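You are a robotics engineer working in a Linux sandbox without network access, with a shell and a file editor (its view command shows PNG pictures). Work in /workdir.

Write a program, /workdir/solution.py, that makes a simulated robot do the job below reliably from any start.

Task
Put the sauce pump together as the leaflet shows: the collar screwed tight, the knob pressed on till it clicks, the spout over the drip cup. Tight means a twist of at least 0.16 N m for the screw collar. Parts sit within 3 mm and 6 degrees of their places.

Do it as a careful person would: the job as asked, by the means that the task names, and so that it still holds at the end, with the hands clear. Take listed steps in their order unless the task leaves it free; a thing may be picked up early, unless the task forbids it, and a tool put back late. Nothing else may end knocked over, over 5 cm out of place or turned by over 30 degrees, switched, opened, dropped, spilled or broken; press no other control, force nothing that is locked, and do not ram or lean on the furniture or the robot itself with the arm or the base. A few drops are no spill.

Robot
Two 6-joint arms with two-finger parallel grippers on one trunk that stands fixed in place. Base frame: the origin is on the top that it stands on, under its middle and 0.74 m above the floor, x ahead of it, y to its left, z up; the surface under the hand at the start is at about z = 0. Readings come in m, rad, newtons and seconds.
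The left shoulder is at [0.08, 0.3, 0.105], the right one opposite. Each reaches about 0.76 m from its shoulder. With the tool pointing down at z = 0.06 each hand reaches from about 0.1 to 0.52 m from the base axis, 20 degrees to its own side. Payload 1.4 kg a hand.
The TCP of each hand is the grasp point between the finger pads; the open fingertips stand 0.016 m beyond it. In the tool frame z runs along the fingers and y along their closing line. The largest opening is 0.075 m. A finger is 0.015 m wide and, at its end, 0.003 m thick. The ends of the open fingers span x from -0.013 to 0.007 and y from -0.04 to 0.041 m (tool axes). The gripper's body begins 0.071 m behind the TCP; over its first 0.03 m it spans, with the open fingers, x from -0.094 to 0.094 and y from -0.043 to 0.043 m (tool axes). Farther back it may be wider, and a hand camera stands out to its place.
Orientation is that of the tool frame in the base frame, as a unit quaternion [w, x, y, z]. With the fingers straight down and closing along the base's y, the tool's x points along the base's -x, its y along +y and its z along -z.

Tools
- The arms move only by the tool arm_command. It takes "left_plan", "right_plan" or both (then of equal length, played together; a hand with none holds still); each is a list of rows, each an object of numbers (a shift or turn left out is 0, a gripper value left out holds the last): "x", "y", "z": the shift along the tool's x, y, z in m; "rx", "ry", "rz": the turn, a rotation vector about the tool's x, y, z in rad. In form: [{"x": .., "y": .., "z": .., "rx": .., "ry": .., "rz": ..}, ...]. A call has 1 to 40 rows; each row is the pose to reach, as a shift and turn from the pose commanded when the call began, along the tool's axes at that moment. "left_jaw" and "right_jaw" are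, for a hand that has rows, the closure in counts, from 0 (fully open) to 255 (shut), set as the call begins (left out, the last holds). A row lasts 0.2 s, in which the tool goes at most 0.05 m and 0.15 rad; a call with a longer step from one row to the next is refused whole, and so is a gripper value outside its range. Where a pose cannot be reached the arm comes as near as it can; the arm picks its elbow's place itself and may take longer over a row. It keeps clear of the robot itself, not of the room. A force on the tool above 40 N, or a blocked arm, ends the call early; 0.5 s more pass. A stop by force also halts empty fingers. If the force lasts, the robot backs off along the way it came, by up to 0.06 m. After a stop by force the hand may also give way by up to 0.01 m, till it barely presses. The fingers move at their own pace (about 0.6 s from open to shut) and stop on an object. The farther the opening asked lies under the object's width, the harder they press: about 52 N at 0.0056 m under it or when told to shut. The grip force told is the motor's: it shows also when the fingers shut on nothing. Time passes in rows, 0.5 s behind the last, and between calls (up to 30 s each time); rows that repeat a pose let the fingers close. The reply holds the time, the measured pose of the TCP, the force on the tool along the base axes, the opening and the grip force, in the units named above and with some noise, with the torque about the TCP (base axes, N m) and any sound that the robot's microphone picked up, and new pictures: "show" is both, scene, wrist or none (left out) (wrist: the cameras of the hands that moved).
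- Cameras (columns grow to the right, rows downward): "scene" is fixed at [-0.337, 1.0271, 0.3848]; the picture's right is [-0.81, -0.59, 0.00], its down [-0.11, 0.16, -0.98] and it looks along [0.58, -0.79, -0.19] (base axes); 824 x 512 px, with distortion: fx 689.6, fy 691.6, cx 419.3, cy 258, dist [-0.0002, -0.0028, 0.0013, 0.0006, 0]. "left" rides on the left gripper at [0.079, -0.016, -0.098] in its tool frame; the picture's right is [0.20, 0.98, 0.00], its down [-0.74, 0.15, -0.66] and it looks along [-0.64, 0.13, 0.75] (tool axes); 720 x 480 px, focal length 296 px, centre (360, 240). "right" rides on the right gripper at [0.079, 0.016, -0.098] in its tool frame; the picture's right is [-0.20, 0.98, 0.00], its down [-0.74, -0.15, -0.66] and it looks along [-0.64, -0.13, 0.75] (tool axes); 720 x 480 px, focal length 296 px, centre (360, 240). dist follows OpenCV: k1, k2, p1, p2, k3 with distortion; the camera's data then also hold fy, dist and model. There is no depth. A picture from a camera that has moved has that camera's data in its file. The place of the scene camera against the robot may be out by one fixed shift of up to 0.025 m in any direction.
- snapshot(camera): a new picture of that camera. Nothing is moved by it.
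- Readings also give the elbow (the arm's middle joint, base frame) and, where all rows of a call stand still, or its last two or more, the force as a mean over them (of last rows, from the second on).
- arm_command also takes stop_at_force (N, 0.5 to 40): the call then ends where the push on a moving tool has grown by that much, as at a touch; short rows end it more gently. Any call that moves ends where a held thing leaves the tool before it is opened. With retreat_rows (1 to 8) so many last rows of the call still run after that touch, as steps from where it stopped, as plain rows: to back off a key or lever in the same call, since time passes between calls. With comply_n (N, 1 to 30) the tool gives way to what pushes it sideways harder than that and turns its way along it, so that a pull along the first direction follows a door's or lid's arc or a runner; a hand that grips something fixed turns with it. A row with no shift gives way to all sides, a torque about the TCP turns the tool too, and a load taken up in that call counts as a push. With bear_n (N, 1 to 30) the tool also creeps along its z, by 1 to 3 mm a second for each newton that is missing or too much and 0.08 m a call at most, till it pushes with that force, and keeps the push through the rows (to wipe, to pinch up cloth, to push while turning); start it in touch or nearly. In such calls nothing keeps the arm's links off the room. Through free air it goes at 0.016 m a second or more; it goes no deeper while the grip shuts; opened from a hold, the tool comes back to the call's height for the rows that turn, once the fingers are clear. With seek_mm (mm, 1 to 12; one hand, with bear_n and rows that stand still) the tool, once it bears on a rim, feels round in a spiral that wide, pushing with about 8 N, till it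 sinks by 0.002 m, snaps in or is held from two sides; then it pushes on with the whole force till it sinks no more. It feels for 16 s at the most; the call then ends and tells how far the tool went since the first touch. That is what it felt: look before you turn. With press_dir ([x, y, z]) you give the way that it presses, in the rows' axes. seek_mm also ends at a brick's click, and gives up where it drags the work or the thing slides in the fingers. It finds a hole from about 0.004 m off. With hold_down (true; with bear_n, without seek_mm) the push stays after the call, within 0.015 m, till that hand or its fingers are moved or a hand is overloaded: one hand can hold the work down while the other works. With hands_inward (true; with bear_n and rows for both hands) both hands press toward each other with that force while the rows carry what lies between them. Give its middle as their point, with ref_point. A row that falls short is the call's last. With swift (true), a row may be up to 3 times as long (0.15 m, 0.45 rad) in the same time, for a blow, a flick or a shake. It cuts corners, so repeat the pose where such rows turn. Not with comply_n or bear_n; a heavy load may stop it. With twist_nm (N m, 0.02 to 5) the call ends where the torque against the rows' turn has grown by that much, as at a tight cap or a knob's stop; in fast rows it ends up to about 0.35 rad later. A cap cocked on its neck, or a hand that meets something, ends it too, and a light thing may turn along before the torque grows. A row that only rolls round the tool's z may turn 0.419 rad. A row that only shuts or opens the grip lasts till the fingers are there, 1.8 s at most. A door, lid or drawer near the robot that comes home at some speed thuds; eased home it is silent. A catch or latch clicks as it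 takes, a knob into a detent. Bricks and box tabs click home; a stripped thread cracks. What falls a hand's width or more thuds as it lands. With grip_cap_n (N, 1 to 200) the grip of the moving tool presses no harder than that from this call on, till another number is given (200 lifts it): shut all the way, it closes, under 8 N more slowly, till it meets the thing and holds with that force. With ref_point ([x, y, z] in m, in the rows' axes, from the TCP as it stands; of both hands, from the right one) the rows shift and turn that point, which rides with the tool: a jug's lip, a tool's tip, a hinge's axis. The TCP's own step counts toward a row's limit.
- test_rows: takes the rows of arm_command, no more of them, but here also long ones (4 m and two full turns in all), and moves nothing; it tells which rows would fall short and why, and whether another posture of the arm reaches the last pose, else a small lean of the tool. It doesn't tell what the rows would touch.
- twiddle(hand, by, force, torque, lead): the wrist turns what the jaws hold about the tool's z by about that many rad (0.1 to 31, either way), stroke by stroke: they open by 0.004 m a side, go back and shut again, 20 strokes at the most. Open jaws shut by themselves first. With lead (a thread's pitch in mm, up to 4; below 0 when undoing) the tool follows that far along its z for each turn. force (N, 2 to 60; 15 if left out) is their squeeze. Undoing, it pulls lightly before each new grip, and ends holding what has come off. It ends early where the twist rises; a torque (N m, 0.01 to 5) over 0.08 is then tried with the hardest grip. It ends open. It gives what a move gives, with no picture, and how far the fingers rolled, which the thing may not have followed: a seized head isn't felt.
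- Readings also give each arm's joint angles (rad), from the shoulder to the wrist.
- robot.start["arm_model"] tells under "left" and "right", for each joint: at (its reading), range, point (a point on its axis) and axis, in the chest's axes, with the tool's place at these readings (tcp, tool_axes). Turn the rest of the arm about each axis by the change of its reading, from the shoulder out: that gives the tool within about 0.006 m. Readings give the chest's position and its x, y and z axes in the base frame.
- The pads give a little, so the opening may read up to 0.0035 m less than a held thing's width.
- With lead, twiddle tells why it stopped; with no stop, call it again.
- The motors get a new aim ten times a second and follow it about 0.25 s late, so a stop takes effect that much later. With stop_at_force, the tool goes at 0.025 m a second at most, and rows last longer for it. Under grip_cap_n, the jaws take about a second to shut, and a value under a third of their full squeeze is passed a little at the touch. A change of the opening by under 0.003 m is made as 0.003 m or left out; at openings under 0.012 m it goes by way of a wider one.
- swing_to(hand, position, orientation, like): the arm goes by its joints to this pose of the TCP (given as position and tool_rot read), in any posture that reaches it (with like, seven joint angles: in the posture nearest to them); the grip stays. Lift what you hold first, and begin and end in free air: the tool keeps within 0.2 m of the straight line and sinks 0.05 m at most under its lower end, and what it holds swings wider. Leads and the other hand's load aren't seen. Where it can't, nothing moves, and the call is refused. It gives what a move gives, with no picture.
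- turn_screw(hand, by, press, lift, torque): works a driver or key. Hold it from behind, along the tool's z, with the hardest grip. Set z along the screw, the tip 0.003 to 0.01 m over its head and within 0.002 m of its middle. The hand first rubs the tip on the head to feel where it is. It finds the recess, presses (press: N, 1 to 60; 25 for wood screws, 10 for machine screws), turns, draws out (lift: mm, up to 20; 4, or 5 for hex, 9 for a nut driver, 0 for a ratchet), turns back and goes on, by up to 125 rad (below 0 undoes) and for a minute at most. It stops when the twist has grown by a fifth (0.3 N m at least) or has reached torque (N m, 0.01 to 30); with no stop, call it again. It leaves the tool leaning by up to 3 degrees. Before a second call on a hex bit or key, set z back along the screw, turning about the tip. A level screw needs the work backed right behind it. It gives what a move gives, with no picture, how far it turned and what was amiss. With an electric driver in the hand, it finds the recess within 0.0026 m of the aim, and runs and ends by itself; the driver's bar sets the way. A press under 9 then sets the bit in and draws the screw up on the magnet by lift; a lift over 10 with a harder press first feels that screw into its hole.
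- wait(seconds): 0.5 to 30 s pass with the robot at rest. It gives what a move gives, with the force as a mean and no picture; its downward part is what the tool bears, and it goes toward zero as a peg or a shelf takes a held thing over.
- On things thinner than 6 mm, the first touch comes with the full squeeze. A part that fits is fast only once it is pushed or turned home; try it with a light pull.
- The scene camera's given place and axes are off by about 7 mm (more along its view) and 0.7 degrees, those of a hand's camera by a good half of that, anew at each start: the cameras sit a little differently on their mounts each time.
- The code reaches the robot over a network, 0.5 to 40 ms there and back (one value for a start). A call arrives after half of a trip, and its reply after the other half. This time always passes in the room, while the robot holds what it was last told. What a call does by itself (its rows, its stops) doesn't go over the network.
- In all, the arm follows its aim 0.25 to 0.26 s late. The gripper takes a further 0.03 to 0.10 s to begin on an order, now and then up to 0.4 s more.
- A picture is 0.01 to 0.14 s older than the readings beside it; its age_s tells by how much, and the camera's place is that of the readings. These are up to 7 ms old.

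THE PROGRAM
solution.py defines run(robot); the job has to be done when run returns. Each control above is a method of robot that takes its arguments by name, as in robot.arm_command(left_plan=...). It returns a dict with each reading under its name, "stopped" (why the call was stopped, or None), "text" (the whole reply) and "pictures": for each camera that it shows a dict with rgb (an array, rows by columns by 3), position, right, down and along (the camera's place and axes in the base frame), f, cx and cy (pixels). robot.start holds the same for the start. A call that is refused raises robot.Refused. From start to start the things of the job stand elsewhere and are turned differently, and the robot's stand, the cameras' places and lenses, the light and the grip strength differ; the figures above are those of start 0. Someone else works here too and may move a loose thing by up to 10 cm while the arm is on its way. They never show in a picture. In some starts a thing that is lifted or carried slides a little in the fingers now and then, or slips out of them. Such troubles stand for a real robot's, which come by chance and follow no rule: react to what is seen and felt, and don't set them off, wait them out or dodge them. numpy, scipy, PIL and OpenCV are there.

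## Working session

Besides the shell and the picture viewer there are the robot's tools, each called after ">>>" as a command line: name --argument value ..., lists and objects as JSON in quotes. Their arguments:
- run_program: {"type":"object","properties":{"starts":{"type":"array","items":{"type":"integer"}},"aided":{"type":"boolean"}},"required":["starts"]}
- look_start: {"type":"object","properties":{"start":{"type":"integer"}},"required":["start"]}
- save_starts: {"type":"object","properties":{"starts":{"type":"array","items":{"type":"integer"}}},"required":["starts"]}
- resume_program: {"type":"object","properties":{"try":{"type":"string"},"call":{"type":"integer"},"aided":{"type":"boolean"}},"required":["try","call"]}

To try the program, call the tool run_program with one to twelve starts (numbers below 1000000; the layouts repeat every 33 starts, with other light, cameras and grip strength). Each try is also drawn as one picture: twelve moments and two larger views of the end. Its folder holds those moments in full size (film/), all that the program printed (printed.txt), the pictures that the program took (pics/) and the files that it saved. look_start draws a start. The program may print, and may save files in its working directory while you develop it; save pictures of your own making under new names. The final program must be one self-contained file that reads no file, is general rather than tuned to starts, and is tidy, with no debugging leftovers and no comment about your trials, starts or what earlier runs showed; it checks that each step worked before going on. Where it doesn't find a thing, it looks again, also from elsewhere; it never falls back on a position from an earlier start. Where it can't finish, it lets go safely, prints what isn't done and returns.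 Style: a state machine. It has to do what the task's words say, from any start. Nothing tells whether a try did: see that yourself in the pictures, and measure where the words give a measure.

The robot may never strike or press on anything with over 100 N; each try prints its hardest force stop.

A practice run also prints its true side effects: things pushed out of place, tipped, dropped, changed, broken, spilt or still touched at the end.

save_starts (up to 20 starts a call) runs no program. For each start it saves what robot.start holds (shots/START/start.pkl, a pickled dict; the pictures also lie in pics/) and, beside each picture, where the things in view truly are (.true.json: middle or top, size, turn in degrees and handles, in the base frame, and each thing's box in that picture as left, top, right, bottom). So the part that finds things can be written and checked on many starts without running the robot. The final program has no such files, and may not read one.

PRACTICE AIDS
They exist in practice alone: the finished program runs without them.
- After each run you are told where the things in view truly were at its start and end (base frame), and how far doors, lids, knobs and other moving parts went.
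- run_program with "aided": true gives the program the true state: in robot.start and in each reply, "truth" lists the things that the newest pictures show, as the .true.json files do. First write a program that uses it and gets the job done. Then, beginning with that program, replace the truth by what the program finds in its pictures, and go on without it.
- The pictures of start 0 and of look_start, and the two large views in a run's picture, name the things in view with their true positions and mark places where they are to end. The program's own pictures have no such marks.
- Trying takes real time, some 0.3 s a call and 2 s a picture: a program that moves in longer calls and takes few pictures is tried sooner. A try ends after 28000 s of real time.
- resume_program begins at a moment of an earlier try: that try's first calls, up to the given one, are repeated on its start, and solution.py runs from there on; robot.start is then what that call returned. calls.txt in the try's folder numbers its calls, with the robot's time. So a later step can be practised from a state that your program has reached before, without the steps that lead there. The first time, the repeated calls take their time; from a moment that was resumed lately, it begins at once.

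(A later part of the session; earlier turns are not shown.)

```bash
cd /workdir/dev; cat src/d_picture.py src/e_belief.py
```

```text
# ---------------------------------------------------------------------------
# Pictures and the edges in them.
# ---------------------------------------------------------------------------

OPPONENTS = np.array([[0.3, 0.5, 0.2], [1.2, 0.6, -1.8], [1.2, -1.2, 0.0]], np.float32)
COLOURS = ("red", "yellow", "teal", "black", "grey", "pale")


def sample(image, places):
    """The image at places (n, m, 2), interpolated."""
    return cv2.remap(image, places.astype(np.float32), None, cv2.INTER_LINEAR, borderMode=cv2.BORDER_REPLICATE)


class Picture:
    """One picture of a hand's camera, with the readings of its moment."""

    def __init__(self, data, arm):
        self.rgb = np.ascontiguousarray(data["rgb"][..., :3])
        self.focal = float(data["f"])
        self.centre = np.array([data["cx"], data["cy"]], float) - 0.5
        self.size = np.array(self.rgb.shape[1::-1])
        self.arm, self.opening = arm, arm.opening
        self.reading = arm.chain.joints(camera_pose(data) @ inverse(arm.mount))

    def project(self, local):
        return local[..., :2] / np.maximum(local[..., 2:], 1e-3) * self.focal + self.centre

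    def inside(self, pixels, border=3):
        return ((pixels >= border) & (pixels <= self.size - 1 - border)).all(-1)

    def camera(self):
        return self.arm.camera_at(self.reading + self.arm.offsets)

    def cover(self, camera, placed_shapes):
        """The pixels that some shapes take up."""
        mask = np.zeros(self.rgb.shape[:2], np.uint8)
        for shape, place in placed_shapes:
            for hull in shape.hulls:
                local = moved(inverse(camera) @ place, hull)
                if (local[:, 2] > 0.01).any():
                    pixels = self.project(np.maximum(local, [-9, -9, 0.01]))
                    cv2.fillConvexPoly(mask, cv2.convexHull(np.rint(pixels).astype(np.int32)), 1)
        return mask

    def hand(self):
        """Where the camera sees its own hand."""
        mask = self.cover(self.arm.true_mount(), self.arm.pieces(self.opening))
        return cv2.dilate(mask, np.ones((7, 7), np.uint8)) + cv2.erode(mask, np.ones((7, 7), np.uint8))

    @functools.lru_cache(maxsize=2)
    def gradients(self):
        """The gradients of the light's strength and colour, in units of the picture's own grain."""
        level = np.maximum(np.median(self.rgb[:180:4, ::4].reshape(-1, 3), axis=0), 30).astype(np.float32)
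        tones = cv2.transform((self.rgb / level) ** 2, OPPONENTS)
        fine = np.dstack([cv2.GaussianBlur(tones[..., c], (0, 0), blur) for c, blur in enumerate((0.6, 1.0, 1.0))])
        fine -= cv2.GaussianBlur(tones, (0, 0), 3.5)
        around = 3.2 * np.sqrt(cv2.blur(cv2.blur(tones[..., :1], (15, 15)), (15, 15))[..., None].clip(0) + 0.05)
        gx, gy = (cv2.Scharr(fine, -1, dx, 1 - dx, scale=1 / 32) / around for dx in (1, 0))
        grain = np.percentile(np.abs(gx[:180:2, ::3]).reshape(-1, 3), 35, axis=0) * 2.2
        grain = np.maximum(np.maximum(grain, 0.7 * grain[0]), 0.0012).astype(np.float32)
        return gx / grain, gy / grain

    def peaks(self, pixels, normals, reach):
        """The edges that cross each normal within reach: offsets and beliefs, both (n, m)."""
        offsets = np.arange(-reach - 1, reach + 1.01, 0.5)
        along = normals[:, None, ::-1] * [1, -1]
        places = pixels[:, None] + offsets[:, None] * normals[:, None]
        gx, gy = (sum(sample(g, places + k * along) for k in (-1.3, 0, 1.3)) / 3 for g in self.gradients())
        nx, ny = normals.astype(np.float32).T[..., None, None]
        across = np.linalg.norm(gx * nx + gy * ny, axis=2)
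        askew = np.linalg.norm(gx * ny - gy * nx, axis=2)
        across = cv2.GaussianBlur(across, (3, 1), 0)
        before, here, after = across[:, :-2], across[:, 1:-1], across[:, 2:]
        strongest = cv2.dilate(across, np.ones((1, 11), np.uint8))[:, 1:-1] + 1e-6
        belief = here ** 4 / (here ** 4 + 3.0 ** 4) * np.minimum(1.6 * here / strongest, 1) ** 2
        belief *= (here > before) & (here >= after) & (askew[:, 1:-1] < 0.55 * here + 0.8)
        refined = 0.25 * (before - after) / np.minimum(before - 2 * here + after, -1e-6)
        best = np.argsort(-belief, axis=1)[:, :max(4, int(reach * 0.7))]
        return (np.take_along_axis(offsets[1:-1] + refined.clip(-0.5, 0.5), best, 1),
                np.take_along_axis(belief, best, 1))

    def edge_pixels(self):
        """The pixels that lie on edges, and the edges' directions there."""
        gx, gy = self.gradients()
        cos = cv2.GaussianBlur((gx ** 2 - gy ** 2).sum(2), (0, 0), 0.8)
        sin = cv2.GaussianBlur(2 * (gx * gy).sum(2), (0, 0), 0.8)
        size, angle = np.sqrt(np.hypot(cos, sin)) * 50, np.arctan2(sin, cos) / 2
        dx, dy = (np.clip(size * f(angle), -3e4, 3e4).astype(np.int16) for f in (np.cos, np.sin))
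        edges = cv2.Canny(dx, dy, 110, 190, L2gradient=True) * (self.hand == 0)
        _, labels, stats, _ = cv2.connectedComponentsWithStats(edges)
        rows, columns = np.nonzero((edges > 0) & (stats[labels, cv2.CC_STAT_AREA] >= 6))
        return np.c_[columns, rows], np.c_[-np.sin(angle[rows, columns]), np.cos(angle[rows, columns])]

    def colours(self):
        """Each pixel's number in COLOURS, judged against the picture's light parts."""
        logs = np.log(cv2.blur(self.rgb, (3, 3)).astype(np.float32) + 6)
        tones = cv2.transform(logs, np.float32([[0.3, 0.5, 0.2], [1, -1, 0], [0, 1, -1]]))
        some = tones[::6, ::6][self.hand[::6, ::6] == 0]
        light, red, yellow = cv2.split(tones - np.median(some[some[:, 0] >= np.percentile(some[:, 0], 40)], axis=0))
        tests = [red > 0.5, yellow > 0.7, (red < -0.13) & (light > -1.3), light < -0.95, light < -0.17]
        return np.select(tests, range(len(tests)), len(tests)).astype(np.uint8)

    def features(self):
        """Distinct spots outside the hand: their rays in the camera's frame and their descriptors."""
        grey = cv2.cvtColor(self.rgb, cv2.COLOR_RGB2GRAY)
        grey = cv2.convertScaleAbs(grey, alpha=130 / max(np.median(grey[:150]), 1))
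        free = (cv2.dilate(self.hand, np.ones((17, 17), np.uint8)) == 0).astype(np.uint8)
        spots, looks = cv2.SIFT_create(900, contrastThreshold=0.015).detectAndCompute(grey, free)
        if not spots:
            return np.zeros((0, 3)), np.zeros((0, 128), np.float32)
        flat = (np.array([spot.pt for spot in spots]) - 0.25 - self.centre) / self.focal
        return unit(np.c_[flat, np.ones(len(flat))]), np.sqrt(looks / looks.sum(1, keepdims=True))


def camera_pose(data):
    axes = np.array([data["right"], data["down"], data["along"]], float).T
    return pose(data["position"], turn(turn_vector(axes)))


# ---------------------------------------------------------------------------
# Belief: one Kalman filter over the errors of both arms and the poses of all things.
# ---------------------------------------------------------------------------

OFFSETS, PLAY, MOUNT, FOOT = (slice(k, k + 6) for k in (0, 6, 12, 18))
STATES = 24 * len(SIDES) + 6 * len(KINDS)
PLAY_SPREAD = np.array([2.2, 1.6, 2.2, 2.2, 2.0, 2.0]) * 1e-3
ERROR_SPREAD = np.r_[np.array([0.6, 0.6, 0.7, 2.5, 2, 2.5]) * DEG, PLAY_SPREAD, np.array([2.4, 2, 4.5]) * MM,
                     [0.33 * DEG] * 3, np.array([15, 5, 4]) * MM, np.array([0.25, 0.4, 0.01]) * DEG]
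SAG = np.r_[np.array([0, 0.45, 0.65]) * DEG, np.zeros(17), 1.5 * MM, 0, -DEG, 0]
DRIFT_PER_RADIAN = np.array([0.6, 0.8, 0.8, 1.6, 1.6, 1.2]) * 1e-3


def spread(shift, turn_degrees):
    """The covariance of a step, from its spreads in millimetres and degrees."""
    return np.diag(np.r_[np.broadcast_to(shift, 3) * MM, np.broadcast_to(turn_degrees, 3) * DEG] ** 2)


def carried(place, doubt):
    """A doubt given along a carrier's axes, along those of a thing at some place on it."""
    matrix = adjoint(inverse(place))
    return matrix @ doubt @ matrix.T


def tool_reading(reply, side):
    w, x, y, z = reply[f"{side}_tool_rot"]
    return pose(reply[f"{side}_position"], Rotation.from_quat([x, y, z, w]).as_matrix())


class Arm:
    """An arm's readings, and the errors that part them from where it truly is."""

    def __init__(self, side, first, start):
        self.side, self.chain, self.states = side, Chain(side), np.arange(first, first + 24)
        self.error, self.palm = SAG.copy(), palm_shape(SIDES[side])
        self.offsets = self.error[OFFSETS]
        self.mount = inverse(tool_reading(start, side)) @ camera_pose(start["pictures"][side])
        self.read(start)
        self.aim, self.aim_known, self.sag, self.sides = self.reading, False, np.zeros(6), np.zeros(6)

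    def read(self, reply):
        self.reading = self.chain.joints(tool_reading(reply, self.side))
        self.opening = reply[f"{self.side}_opening"]

    def foot(self):
        return nudged(pose(self.chain.root), self.error[FOOT]) @ pose(-self.chain.root)

    def true_mount(self):
        return nudged(self.mount, self.error[MOUNT])

    def tool_at(self, q):
        return self.foot() @ self.chain.forward(q)

    def camera_at(self, q):
        return self.tool_at(q) @ self.true_mount()

    def joints_for(self, tool):
        return self.chain.joints(inverse(self.foot()) @ tool)

    def joints(self):
        return self.reading + self.offsets + self.error[PLAY]

    def world(self):
        return self.tool_at(self.joints())

    def twist(self, q=None, camera=False):
        """How the states move the tool or the camera."""
        q = self.joints() if q is None else q
        matrix = np.zeros((6, STATES))
        matrix[:, self.states[OFFSETS]] = matrix[:, self.states[PLAY]] = adjoint(self.foot()) @ self.chain.twists(q)
        matrix[:, self.states[FOOT]] = adjoint(self.foot() @ pose(self.chain.root))
        if camera:
            matrix[:, self.states[MOUNT]] = adjoint(self.camera_at(q))
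        return matrix

    def pieces(self, opening):
        """The hand's shapes and their poses in the tool frame."""
        return [(self.palm, np.eye(4))] + [(shape, pose(sign * opening / 2 * EY)) for sign, shape in FINGERS.items()]


class Body:
    """A thing and its pose on what carries it: the table (None), another thing or a hand."""

    def __init__(self, name, shape, states=(), kind=None):
        self.name, self.shape, self.states, self.kind = name, shape, np.array(states, int), kind
        self.carrier = self.pose = None

    def world(self):
        return self.pose if self.carrier is None else self.carrier.world() @ self.pose

    def twist(self):
        matrix = np.zeros((6, STATES)) if self.carrier is None else self.carrier.twist()
        matrix[:, self.states] = adjoint(self.world())[:, :len(self.states)]
        return matrix

    def known(self):
        return self.pose is not None and (not isinstance(self.carrier, Body) or self.carrier.known())

    def rests_on(self, other):
        return self.carrier is other or (isinstance(self.carrier, Body) and self.carrier.rests_on(other))


class Edges:
    """The visible edge points of a shape in a picture, and how a step of the shape moves them."""

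    def __init__(self, picture, camera, shape, place, screens, spacing=2.5):
        relative = inverse(camera) @ place
        points = shape.outline(inverse(relative)[:3, 3])
        local = moved(relative, points)
        pixels = picture.project(local)
        keep = np.flatnonzero((local[:, 2] > 0.04) & picture.inside(pixels, 5))
        cells = (pixels[keep] / spacing).astype(int) @ [1, 1000] + 1000000 * shape.runs[keep].astype(int)
        keep = keep[np.unique(cells, return_index=True)[1]]
        if shape is not picture.arm.palm:
            keep = keep[picture.hand[pixels[keep, 1].astype(int), pixels[keep, 0].astype(int)] != 1]
        material = np.zeros(len(keep))
        for other, where in [(shape, place)] + screens:
            back = inverse(where)
            targets, eye = moved(back @ place, points[keep]), (back @ camera)[:3, 3]
            ways = unit(targets - eye)
            near = np.linalg.norm(np.cross(other.middle - eye, ways), axis=1) < other.reach
            if near.any():
                material[near] += other.material(targets[near], eye)
        keep = keep[material < shape.slacks[keep]]
        local, tangents = local[keep], shape.tangents[keep] @ relative[:3, :3].T
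        flat = local[:, :2] / local[:, 2:]
        self.pixels, self.count = pixels[keep], len(keep)
        self.normals = unit((tangents[:, :2] - flat * tangents[:, 2:])[:, ::-1] * [1, -1])
        pull = np.c_[self.normals, -(self.normals * flat).sum(1)] * picture.focal / local[:, 2:] @ relative[:3, :3]
        self.jacobian = np.c_[pull, np.cross(points[keep], pull)]

    def weights(self):
        """Edges that lie too near to another to be told apart count little."""
        apart = self.pixels[:, None] - self.pixels
        across = np.abs((apart * self.normals[:, None]).sum(2))
        beside = (across > 0.5) & (across < 2.5) & ((apart ** 2).sum(2) < 10)
        return np.where((beside & (np.abs(self.normals @ self.normals.T) > 0.9)).any(1), 0.15, 1.0)


class Fit:
    """A shape fitted to one picture, within a given doubt of where it was thought to be."""

    def __init__(self, picture, camera, shape, place, screens, doubt):
        self.step, self.count, self.quality = np.zeros(6), 0, 0.0
        self.information, self.pull = np.zeros((6, 6)), np.zeros(6)
        root = np.linalg.cholesky(doubt + spread(0.01, 0.01))
        for attempt in range(3):
            start = self.step
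            edges = Edges(picture, camera, shape, nudged(place, start), screens)
            if edges.count < 8:
                self.count = 0
                return
            vague = np.percentile(np.linalg.norm(edges.jacobian @ root, axis=1), 80) if attempt == 0 else 0.0
            offsets, beliefs = picture.peaks(edges.pixels, edges.normals, int(np.clip(3 * vague + 3, 6, 26)))
            offsets = offsets + (edges.jacobian @ start)[:, None]
            if vague > 0.9:
                self.step = self.search(edges.jacobian, offsets, beliefs, root, vague)
            self.settle(edges, offsets, beliefs, root)
            if np.abs(edges.jacobian @ (self.step - start)).mean() < 1.2:
                break

    @staticmethod
    def search(jacobian, offsets, beliefs, root, vague):
        """The step that lays most points on edges, by sampling ever more narrowly."""
        some = slice(None, None, len(jacobian) // 110 + 1)
        moves, offsets, beliefs = (np.float32(a[some]) for a in (jacobian @ root, offsets, beliefs))
        random, mean, width = np.random.default_rng(0), np.zeros(6), 1.2 * np.eye(6)
        for tolerance in np.geomspace(np.clip(vague, 2.5, 5), 1.8, 3 if vague < 2.5 else 6):
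            tries = np.float32(mean + random.normal(size=(260, 6)) @ width.T)
            misses = (offsets - (tries @ moves.T)[..., None]) / np.float32(tolerance)
            scores = (beliefs * np.maximum(1 - misses ** 2, 0)).max(2).sum(1) - 0.8 * (tries ** 2).sum(1)
            best = tries[np.argsort(-scores)[:16]]
            mean, width = best[:8].mean(0), np.linalg.cholesky(1.3 * np.cov(best.T) + 1e-3 * np.eye(6))
        return root @ mean

    def settle(self, edges, offsets, beliefs, root):
        jacobian, weights, prior = edges.jacobian, edges.weights(), np.linalg.inv(root @ root.T)
        for width in (1.3, 1.3, 1.0, 1.0, 0.8, 0.8, 0.7):
            misses = offsets - (jacobian @ self.step)[:, None]
            shares = beliefs * np.exp(-0.5 * (misses / width) ** 2)
            total = shares.sum(1) + 1e-9
            weighted = jacobian.T * (weights * total / (total + 0.15))
            self.information, self.pull = weighted @ jacobian, weighted @ ((shares * offsets).sum(1) / total)
            self.step = np.linalg.solve(self.information + prior, self.pull)
        hits = [(beliefs * np.exp(-0.5 * ((misses + aside) / 0.9) ** 2)).max(1) @ weights / weights.sum()
                for aside in (0, -4.5, -2.8, 2.8, 4.5)]
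        self.count, self.quality = weights.sum(), hits[0] - np.mean(hits[1:])


class Belief:
    def __init__(self, start):
        self.arms = {side: Arm(side, 24 * k, start) for k, side in enumerate(SIDES)}
        self.bodies = {name: Body(name, kind.shape, 48 + 6 * k + np.arange(6), kind)
                       for k, (name, kind) in enumerate(KINDS.items())}
        self.covariance = np.diag(np.r_[ERROR_SPREAD, ERROR_SPREAD, np.zeros(STATES - 48)] ** 2)
        for arm in self.arms.values():
            at_tool, as_read = adjoint(inverse(arm.world())) @ arm.twist(), np.diag([(4 * MM) ** -2] * 3 + [0] * 3)
            miss = step_between(arm.world(), arm.chain.forward(arm.reading))
            self.fuse(at_tool, as_read, as_read @ miss, np.zeros((6, 6)))

    def known(self):
        return [body for body in self.bodies.values() if body.known()]

    def other(self, arm):
        return next(each for each in self.arms.values() if each is not arm)

    def held(self, arm):
        return next((body for body in self.known() if body.carrier is arm), None)

    def saved(self):
        return (self.covariance.copy(), [arm.error.copy() for arm in self.arms.values()],
                [(body.carrier, body.pose) for body in self.bodies.values()])

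    def restore(self, saved):
        self.covariance = saved[0].copy()
        for arm, error in zip(self.arms.values(), saved[1]):
            arm.error[:] = error
        for body, (carrier, place) in zip(self.bodies.values(), saved[2]):
            body.carrier, body.pose = carrier, place

    def reset(self, states, covariance):
        self.covariance[states], self.covariance[:, states] = 0, 0
        self.covariance[np.ix_(states, states)] = covariance

    def put(self, body, carrier, place, doubt):
        """Say anew where a thing is on its carrier."""
        body.carrier, body.pose = carrier, place
        self.reset(body.states, doubt)

    def loosen(self, body, doubt):
        self.covariance[np.ix_(body.states, body.states)] += doubt

    def hand_over(self, body, carrier):
        """A thing stays where it is, but from now on it rides on another carrier."""
        change, place = np.eye(STATES), body.world()
        change[body.states] = self.doubt(body, 0 if carrier is None else carrier.twist())[0]
        body.carrier, body.pose = carrier, place if carrier is None else inverse(carrier.world()) @ place
        self.covariance = change @ self.covariance @ change.T

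    def centre(self, body, point):
        """The fingers have shut on a thing: a point of it has come to lie midway between them."""
        across = body.pose[1, :3]
        self.loosen(body, carried(body.pose, spread([0.5, 2.5, 0.2], [1.0, 0.7, 0.7])))
        row = np.r_[across, np.cross(point, across)] / (0.25 * MM)
        self.fuse(np.eye(STATES)[body.states], np.outer(row, row),
                  -row * moved(body.pose, point[None])[0, 1] / (0.25 * MM), np.zeros((6, 6)))

    def stirred(self, arm, travel=0.0, kept=0.0):
        """An arm has moved: its joints lie anew in their play, and it bends a little differently."""
        play = arm.states[PLAY]
        arm.error[PLAY] *= kept
        self.covariance[play] *= kept
        self.covariance[:, play] *= kept
        self.covariance[play, play] += (1 - kept ** 2) * PLAY_SPREAD ** 2
        self.covariance[arm.states[OFFSETS], arm.states[OFFSETS]] += DRIFT_PER_RADIAN ** 2 * travel

    def shift(self, step):
        for arm in self.arms.values():
            arm.error += step[arm.states]
        for body in self.known():
            body.pose = nudged(body.pose, step[body.states])

    def fuse(self, matrix, information, pull, noise):
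        """Take in what was measured of matrix @ states, given in information form."""
        reach = self.covariance @ matrix.T
        gain = reach @ np.linalg.inv(np.eye(6) + information @ (matrix @ reach + noise))
        self.shift(gain @ pull)
        self.covariance -= gain @ information @ reach.T
        self.covariance = (self.covariance + self.covariance.T) / 2

    def doubt(self, body, other_twist):
        """The covariance of a thing's pose against something else, along the thing's own axes."""
        matrix = adjoint(inverse(body.world())) @ (body.twist() - other_twist)
        return matrix, matrix @ self.covariance @ matrix.T

    def screens(self, picture, tool, without):
        """All that may hide a thing in this picture."""
        return ([(body.shape, body.world()) for body in self.known() if body is not without]
                + [(shape, tool @ place) for shape, place in picture.arm.pieces(picture.opening)])

    def fit(self, picture, body, leeways=()):
        """Fit one thing to a picture of the arm's present posture, and learn from it if it is there.

        Leeways are further doubts, ever wider, which are granted where the thing fits better for them.
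        """
        arm = picture.arm
        camera, place = arm.camera_at(arm.joints()), body.world()
        matrix, doubt = self.doubt(body, arm.twist(camera=True))
        sight = body.shape.middle - (inverse(place) @ camera)[:3, 3]
        roughness = body.kind.roughness if body.kind else 0.3
        noise = spread(roughness, 0.1 + roughness / 4)
        noise[:3, :3] += 0.004 ** 2 * np.outer(sight, sight)
        scene = picture, camera, body.shape, place, self.screens(picture, arm.world(), body)
        fit, granted = Fit(*scene, doubt + noise), 0.0
        for leeway in leeways:
            other = Fit(*scene, doubt + noise + leeway)
            surprise = other.step @ np.linalg.solve(doubt + noise, other.step)
            if other.count >= 12 and other.quality > fit.quality + 0.04 and surprise > 16:
                fit, granted = other, leeway
            if fit.quality > 2 * good_quality(body.name):
                break
        fit.good = fit.count >= 12 and fit.quality > good_quality(body.name)
        if fit.good:
            self.loosen(body, granted)
            self.fuse(matrix, fit.information, fit.pull, noise)
        return fit

    def review(self, picture, body):
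        """Fit a thing to a picture that was taken earlier, from another posture."""
        arm, reading = picture.arm, picture.arm.reading
        self.stirred(arm, 0.05)
        arm.reading = picture.reading
        fit = self.fit(picture, body)
        arm.reading = reading
        self.stirred(arm)
        return fit

    def observe_fingers(self, picture):
        """The wide open fingers show how the camera sits on the hand."""
        fingers = Body("fingers", picture.arm.palm)
        fingers.carrier, fingers.pose = picture.arm, np.eye(4)
        return self.fit(picture, fingers)

    def calibrate(self, pictures):
        """Find the arms' errors from the spots that pairs of pictures have in common."""
        features, pairs = [picture.features() for picture in pictures], []
        for i, j in itertools.combinations(range(len(pictures)), 2):
            (rays_i, looks_i), (rays_j, looks_j) = features[i], features[j]
            if min(len(rays_i), len(rays_j)) < 8 or pictures[i].camera()[:3, 2] @ pictures[j].camera()[:3, 2] < 0.4:
                continue
            alike = looks_i @ looks_j.T
            partners, rows = alike.argmax(1), np.arange(len(alike))
            second, first = np.partition(alike, -2, axis=1)[:, -2:].T
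            sure = (alike.argmax(0)[partners] == rows) & (first > 0.9) & (1 - first < 0.6 * (1 - second))
            if sure.sum() >= 8:
                pairs.append((i, j, rays_i[sure], rays_j[partners[sure]]))
        prior, total = np.linalg.inv(self.covariance[:48, :48]), np.zeros(48)
        for width in (25, 25, 12, 12, 6, 6, 3, 3, 1.5, 1.5, 1, 1):
            cameras = [picture.camera() for picture in pictures]
            twists = [p.arm.twist(p.reading + p.arm.offsets, camera=True)[:, :48] for p in pictures]
            information, pull = prior.copy(), -prior @ total
            for i, j, rays_i, rays_j in pairs:
                a, b = rays_i @ cameras[i][:3, :3].T, rays_j @ cameras[j][:3, :3].T
                line = cameras[j][:3, 3] - cameras[i][:3, 3]
                normal, both = np.cross(line, a), np.cross(a, b)
                scale = pictures[i].focal / np.sqrt((normal ** 2 + np.cross(line, b) ** 2).sum(1) + 1e-5)
                misses = (normal * b).sum(1) * scale
                jacobian = np.c_[both, np.cross(cameras[j][:3, 3], both) + np.cross(b, normal)] * scale[:, None]
                weighted = jacobian.T / (1 + (misses / width) ** 2) ** 2 / width ** 2
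                plays = np.c_[twists[i][:, pictures[i].arm.states[PLAY]], twists[j][:, pictures[j].arm.states[PLAY]]]
                damping = np.linalg.inv(np.eye(6) + weighted @ jacobian @ (plays * 6e-5 @ plays.T))
                matrix = twists[j] - twists[i]
                matrix[:, [*range(6, 12), *range(30, 36)]] = 0
                information += matrix.T @ damping @ weighted @ jacobian @ matrix
                pull -= matrix.T @ damping @ weighted @ misses
            step = np.linalg.solve(information, pull)
            total += step
            self.shift(np.r_[step, np.zeros(STATES - 48)])
        self.covariance[:48, :48] = np.linalg.inv(prior + (information - prior) / 3)


def good_quality(name):
    return {"spring": 0.17, "base": 0.2, "spout": 0.2, "plunger": 0.22, "barrel": 0.22}.get(name, 0.25)
```

```bash
cd /workdir/dev; cat src/g_driver.py src/h_room.py
```

```text
# ---------------------------------------------------------------------------
# Driver: turns true joint angles into the robot's rows.
# ---------------------------------------------------------------------------

STIFFNESS = np.array([380.0, 380.0, 380.0, 10.0, 10.0, 10.0])
LATE_ROWS = np.array([0, 0, 0, 0.6, 0.6, 0.6])
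FRICTION = np.array([2.5, 4.0, 4.0, 9.0, 8.0, 9.0]) * 1e-3
WIDEST = 0.075


class Trouble(Exception):
    """A step cannot go on as planned."""


class NoWay(Trouble):
    """There is no clear way to a posture; nothing has moved."""


class Stopped(Trouble):
    """The robot has ended a motion early."""


class Driver:
    def __init__(self, robot, belief):
        self.robot, self.belief, self.reply = robot, belief, robot.start

    def call(self, arm, name, **arguments):
        before = arm.reading
        try:
            self.reply = getattr(self.robot, name)(**arguments)
        except self.robot.Refused as refusal:
            raise Trouble(f"refused: {refusal}") from None
        for each in self.belief.arms.values():
            each.read(self.reply)
        travel = np.abs(arm.reading - before).max()
        self.belief.stirred(arm, travel, 0.9 * np.exp(-travel / 0.3))
        return self.reply

    @staticmethod
    def rows(arm, aims):
        here = arm.chain.forward(arm.aim)
        steps = [step_between(here, tool) for tool in arm.chain.forward(np.array(aims))]
        return [dict(zip(("x", "y", "z", "rx", "ry", "rz"), map(float, step))) for step in steps]

    def play(self, arm, aims, opening=None, **options):
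        """One row for each aim. Raises Stopped where the robot stops or falls short."""
        if opening is not None:
            options[f"{arm.side}_jaw"] = int(round(255 * np.clip(1 - opening / WIDEST, 0, 1)))
        for first in range(0, len(aims), 40):
            some = aims[first:first + 40]
            reply = self.call(arm, "arm_command", **{f"{arm.side}_plan": self.rows(arm, some)}, **options)
            arm.aim = some[-1]
            if reply["stopped"] or "out of reach" in reply["text"]:
                arm.aim, arm.aim_known, arm.sides = arm.reading, False, np.zeros(6)
                raise Stopped(reply["stopped"] or "out of reach")

    @staticmethod
    def paced(arm, corners, pace):
        """Aims from the present one through some corners, starting and ending gently."""
        corners = np.array([arm.aim, *corners])
        fine = np.concatenate([corners[:1]] + [np.linspace(a, b, 13)[1:] for a, b in zip(corners, corners[1:])])
        tools = arm.chain.forward(fine)
        shifts = np.linalg.norm(np.diff(tools[:, :3, 3], axis=0), axis=1) / 0.042
        turns = np.linalg.norm(turn_vector(np.swapaxes(tools[:-1, :3, :3], 1, 2) @ tools[1:, :3, :3]), axis=1) / 0.13
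        way = np.r_[0, np.cumsum(np.maximum(shifts, turns) / pace + 1e-9)]
        speeds = np.ones(int(way[-1] + 1.9))
        speeds[0] = speeds[-1] = 0.55
        marks = np.cumsum(speeds) * way[-1] / speeds.sum()
        return list(np.array([np.interp(marks, way, column) for column in fine.T]).T)

    @staticmethod
    def aims(arm, postures, wrench=np.zeros(6)):
        """Aims that bring the joints through some postures and bear a wrench, and the ways they last turn."""
        if not np.isfinite(postures).all():
            raise Trouble("out of reach")
        aims, sides, here = [], arm.sides, arm.joints()
        for q in postures:
            turning = np.abs(q - here) > 2e-3
            sides, here = np.where(turning, np.sign(q - here), sides), np.where(turning, q, here)
            torques = arm.chain.twists(q).T @ wrench
            aims.append(q - arm.joints() + arm.reading + arm.sag + sides * FRICTION + torques / STIFFNESS)
        return aims, sides

    def follow(self, arm, postures, pace=1.0, wrench=None, pause=False, **options):
        """Go through some postures: in free air, where the sag is learnt anew, or else with a wrench.

        With pause, the arm comes to rest before the small step to the last posture.
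        """
        aims, arm.sides = self.aims(arm, postures, np.zeros(6) if wrench is None else wrench)
        path = self.paced(arm, aims[:-1], pace) + [aims[-2]] * 2 + [(aims[-2] + aims[-1]) / 2] if pause else \
            self.paced(arm, aims, pace)
        path = np.array([arm.aim] + path + [aims[-1]] * 3)
        if pace < 0.5:
            path += LATE_ROWS * np.gradient(path, axis=0)
        self.play(arm, path[1:], **options)
        if wrench is None:
            arm.sag = arm.aim - arm.reading - arm.sides * FRICTION

    def force(self, arm):
        return np.array(self.reply.get(f"{arm.side}_mean force", self.reply[f"{arm.side}_wrist_force"]))

    def stay(self, arm, count, **options):
        self.play(arm, [arm.aim] * count, **options)

    def pin(self, arm):
        """In free air, make sure that the robot aims where this program thinks it does."""
        if not arm.aim_known:
            tool = arm.chain.forward(arm.aim)
            x, y, z, w = map(float, Rotation.from_matrix(tool[:3, :3]).as_quat())
            with contextlib.suppress(Trouble):
                reply = self.call(arm, "swing_to", hand=arm.side, position=tool[:3, 3].tolist(),
                                  orientation=[w, x, y, z])
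                arm.aim_known = not reply["stopped"]

    def allows(self, arm, postures):
        """Whether the robot itself would go through these postures."""
        aims = self.paced(arm, self.aims(arm, postures)[0], 2.0)
        rows = self.rows(arm, aims[::-1][::len(aims) // 40 + 1][::-1])
        try:
            return "fall short" not in self.robot.test_rows(**{f"{arm.side}_plan": rows})["text"]
        except self.robot.Refused:
            return False

    def picture(self, arm):
        return Picture(self.robot.snapshot(camera=arm.side)["pictures"][arm.side], arm)


# ---------------------------------------------------------------------------
# Room: what the arms must keep clear of, and routes between two postures.
# ---------------------------------------------------------------------------

MARGIN = 22 * MM
AROUND_THINGS = 0.17
FINGER_BALLS = np.array([(x, radius + aside, z, radius) for z, radius, aside, xs in (
    (14.7, 1.5, 0, (-6, 0, 5.8)), (8, 2, 0, (-8, -1, 5)), (0, 2.5, 0, (-13, -4, 5)), (-9, 3.5, 0, (-19, -7, 4)),
    (-20, 5.5, 0, (-27, -12, 3)), (-33, 8, 0, (-40, -20, 1)), (-48, 12, 1, (-58, -30, -2)), (-60, 11, 3, (-85,)))
    for x in xs]) * MM
PALM_BALLS = np.array([(x, y, -76, 14) for x in (-84, -57, -30, -3) for y in (-54, -18, 0, 18, 54)]
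                      + [(-45, 0, -108, 40), (15, 0, -112, 16), (45, -8, -112, 14), (82, -16, -112, 21)]) * MM
LINK_BALLS = [(link, np.array([x, 0, z]) * MM, radius * MM) for link, x, z, radius in (
    (0, 2, -76, 50), (0, 15, -10, 52), (1, 20, 48, 45), (1, 20, 125, 40), (1, 20, 190, 45), (1, 20, 264, 52),
    (2, 70, 310, 50), (2, 135, 324, 38), (2, 200, 324, 38), (2, 265, 324, 48), (3, 339, 360, 46), (4, 355, 324, 44))]


def outward(arm, point):
    return np.arctan2(*(point - arm.chain.root)[1::-1])


def ring_posture(arm, bearing, radius, height, tilt, roll=0.0, lean=0.0):
    """A posture round the arm's own foot; angles are in degrees and mirrored for the right arm."""
    bearing, roll, lean = arm.chain.sign * DEG * np.array([bearing, roll, lean])
    rotation = tool_rotation(bearing, tilt * DEG) @ about(EX, lean) @ about(EZ, roll)
    place = arm.chain.root * [1, 1, 0] + [radius * np.cos(bearing), radius * np.sin(bearing), height]
    return arm.joints_for(pose(place, rotation))


def ease(q):
    """The room that postures leave to the joints' ends and to the stretched elbow."""
    return np.minimum(joint_room(q), np.nan_to_num(q[..., 2] - 0.55))


def apart(a, a_radii, b, b_radii, least=-1.0):
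    """The clearance between sets of balls, as far as they are over some size."""
    a, a_radii, b, b_radii = (a[:, a_radii > least], a_radii[a_radii > least],
                              b[:, b_radii > least], b_radii[b_radii > least])
    squares = (a ** 2).sum(2)[..., None] + (b ** 2).sum(2)[:, None] - 2 * a @ np.swapaxes(b, 1, 2)
    return (np.sqrt(np.abs(squares)) - a_radii[:, None] - b_radii).min((1, 2))


@functools.lru_cache(maxsize=None)
def load_balls(shape):
    balls = np.r_[np.c_[shape.points, np.abs(shape.radii)], np.pad(np.concatenate(shape.hulls), ((0, 0), (0, 1)))]
    balls = balls[np.argsort(-np.linalg.norm(balls[:, :3] - shape.middle, axis=1) - balls[:, 3])]
    return balls[np.unique(np.floor(balls[:, :3] / (shape.reach / 2.5)), axis=0, return_index=True)[1]]


class Room:
    """Walls are not seen: the arms keep to where the robot stands and where things of the job are."""

    def __init__(self, belief):
        self.belief = belief
        self.ground = [(x, y) for x in (-0.25, 0.5) for y in (-0.41, 0.41)]
        for arm in belief.arms.values():
            centres, radii = self.balls(arm, arm.joints()[None], arm.opening)
            for centre, radius in zip(centres[0], radii):
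                self.widen(centre, radius)

    def widen(self, centre, radius):
        points = np.r_[self.ground, centre[:2] + radius * about(EZ, np.arange(8) * np.pi / 4)[:, :2, 0]]
        hull = ConvexHull(points)
        self.ground, self.fence = points[hull.vertices], hull.equations

    def open_up(self):
        for body in self.belief.known():
            if body.name != "leaflet":
                self.widen(moved(body.world(), body.shape.middle[None])[0], AROUND_THINGS)

    @staticmethod
    def hand_balls(arm, opening):
        fingers = FINGER_BALLS + [0, opening / 2, 0, 0]
        return np.r_[fingers, fingers * [1, -1, 1, 1], PALM_BALLS * [1, arm.chain.sign, 1, 1]]

    def balls(self, arm, q, opening, load=None):
        """The balls that make up an arm in some postures: its links, its hand and its load."""
        links, hand = [arm.foot() @ link for link in arm.chain.links(q)], self.hand_balls(arm, opening)
        if load is not None:
            balls = load_balls(load.shape)
            hand = np.r_[hand, np.c_[moved(load.pose, balls[:, :3]), balls[:, 3]]]
        centres = [moved(links[link], (arm.chain.root + centre)[None]) for link, centre, _ in LINK_BALLS]
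        return (np.concatenate(centres + [moved(links[-1] @ arm.chain.tool, hand[:, :3])], axis=1),
                np.r_[[radius for _, _, radius in LINK_BALLS], hand[:, 3]])

    @staticmethod
    def gap(centres, radii, shape, place):
        """The clearance between a shape and each set of balls, as far as it is under 40 mm."""
        local = moved(inverse(place), centres.reshape(-1, 3)).reshape(centres.shape)
        gaps = np.maximum(shape.low - local, local - shape.high).max(2) - radii
        rows, columns = np.nonzero(gaps < 0.04)
        for first in range(0, len(rows), 8000):
            some = rows[first:first + 8000], columns[first:first + 8000]
            gaps[some] = np.maximum(gaps[some], shape.distance(local[some]) - radii[some[1]])
        return gaps.min(1)

    def clearances(self, arm, q, opening, load=None, near=(), without=(), alone=False):
        """For each posture, the clearance from the table and the near things, and that from all else."""
        if len(q) > 600:
            return np.concatenate([self.clearances(arm, q[k:k + 600], opening, load, near, without, alone)
                                   for k in range(0, len(q), 600)], axis=1)
        all_centres, all_radii = self.balls(arm, q, opening, load)
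        centres, radii, hand = all_centres[:, 5:], all_radii[5:], slice(len(LINK_BALLS), None)
        close = (centres[..., 2] - radii).min(1)
        far = np.minimum(MARGIN - ((centres[..., :2] @ self.fence[:, :2].T + self.fence[:, 2]).max(2) + radii).max(1),
                         self.gap(centres, radii, TRUNK, np.eye(4)))
        for body in self.belief.known():
            if not body.rests_on(arm) and body not in without:
                gaps = self.gap(centres, radii, body.shape, body.world())
                close, far = (np.minimum(close, gaps), far) if body in near else (close, np.minimum(far, gaps))
        far = np.minimum(far, apart(all_centres[:, hand], all_radii[hand], all_centres[:, :5], all_radii[:5] - 5 * MM))
        other = self.belief.other(arm)
        others, other_radii = self.balls(other, other.joints()[None], other.opening, self.belief.held(other))
        some = slice(2 if alone else None)
        return np.array([close, np.minimum(far, apart(centres, radii, others[:, some], other_radii[some], 5 * MM))])

    def raised(self, arm, q):
        """Postures above this one, leant outward or drawn in as far as the height needs."""
        tool, high = arm.tool_at(q), ring_posture(arm, 0, 0.25, 0.28, 30)
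        way = about(EZ, outward(arm, tool[:3, 3]))
        tools = np.array([pose(tool[:3, 3] + way @ [-back, 0, up], turn(-lean * DEG * way[:, 1]) @ tool[:3, :3])
                          for up, lean in ((0.025, 0), (0.03, 8), (0.06, 0), (0.06, 15), (0.1, 10), (0.1, 25),
                                           (0.15, 20), (0.15, 35), (0.2, 40)) for back in (-0.06, 0, 0.05, 0.12)])
        blends = [q + part * (high - q) * [0, 1, 1, 1, 1, 0] for part in (0.3, 0.6, 1)]
        postures = np.r_[q[None], arm.joints_for(tools), blends]
        return postures[np.r_[True, ease(postures[1:]) > 0.03]]

    def routes(self, arm, goal, opening):
        """Ways to a posture, each as the postures to pass; the short and clear ones come first."""
        start, load = arm.joints(), self.belief.held(arm)
        ends = np.array([start, goal])
        end_places, end_gaps = arm.tool_at(ends)[:, :3, 3], self.clearances(arm, ends, opening, load).min(0)

        def lack(a, b):
            count = int(np.max(np.abs(b - a) @ [0.4, 0.4, 0.4, 0.25, 0.2, 0.12]) / 0.025) + 3
            q = (a[:, None] + np.linspace(0, 1, count)[:, None] * (b - a)[:, None]).reshape(-1, 6)
            away = np.linalg.norm(arm.tool_at(q)[:, None, :3, 3] - end_places, axis=2)
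            need = np.minimum((end_gaps - MM + 0.3 * away).min(1), MARGIN)
            return (need - self.clearances(arm, q, opening, load).min(0)).reshape(len(a), -1).max(1).clip(0)

        def length(a, b):
            return np.linalg.norm((b - a) * [1, 1, 1, 0.6, 0.6, 0.3], axis=-1)

        if not lack(ends[:1], ends[1:])[0]:
            yield [goal]
        stops = []
        for end in ends:
            postures = self.raised(arm, end)
            stops.append((postures, lack(np.tile(end, (len(postures), 1)), postures)))
        (firsts, first_lack), (lasts, last_lack) = stops
        i, j = np.indices((len(firsts), len(lasts))).reshape(2, -1)
        lacks = np.maximum(first_lack[i], last_lack[j])
        lengths = 1.2 * (length(start, firsts[i]) + length(lasts[j], goal)) + length(firsts[i], lasts[j])
        order, fair = np.argsort(lengths + 300 * lacks), []
        for some in (order[:20], order[20:100], order[100:500:5]):
            if len(some):
                lacks[some] = np.maximum(lacks[some], lack(firsts[i[some]], lasts[j[some]]))
                yield from ([firsts[i[k]], lasts[j[k]], goal] for k in some[lacks[some] == 0][:4])
                fair += [k for k in some if 0 < lacks[k] < 0.5 * MARGIN]
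        yield from ([firsts[i[k]], lasts[j[k]], goal] for k in sorted(fair, key=lambda k: lacks[k])[:4])
```

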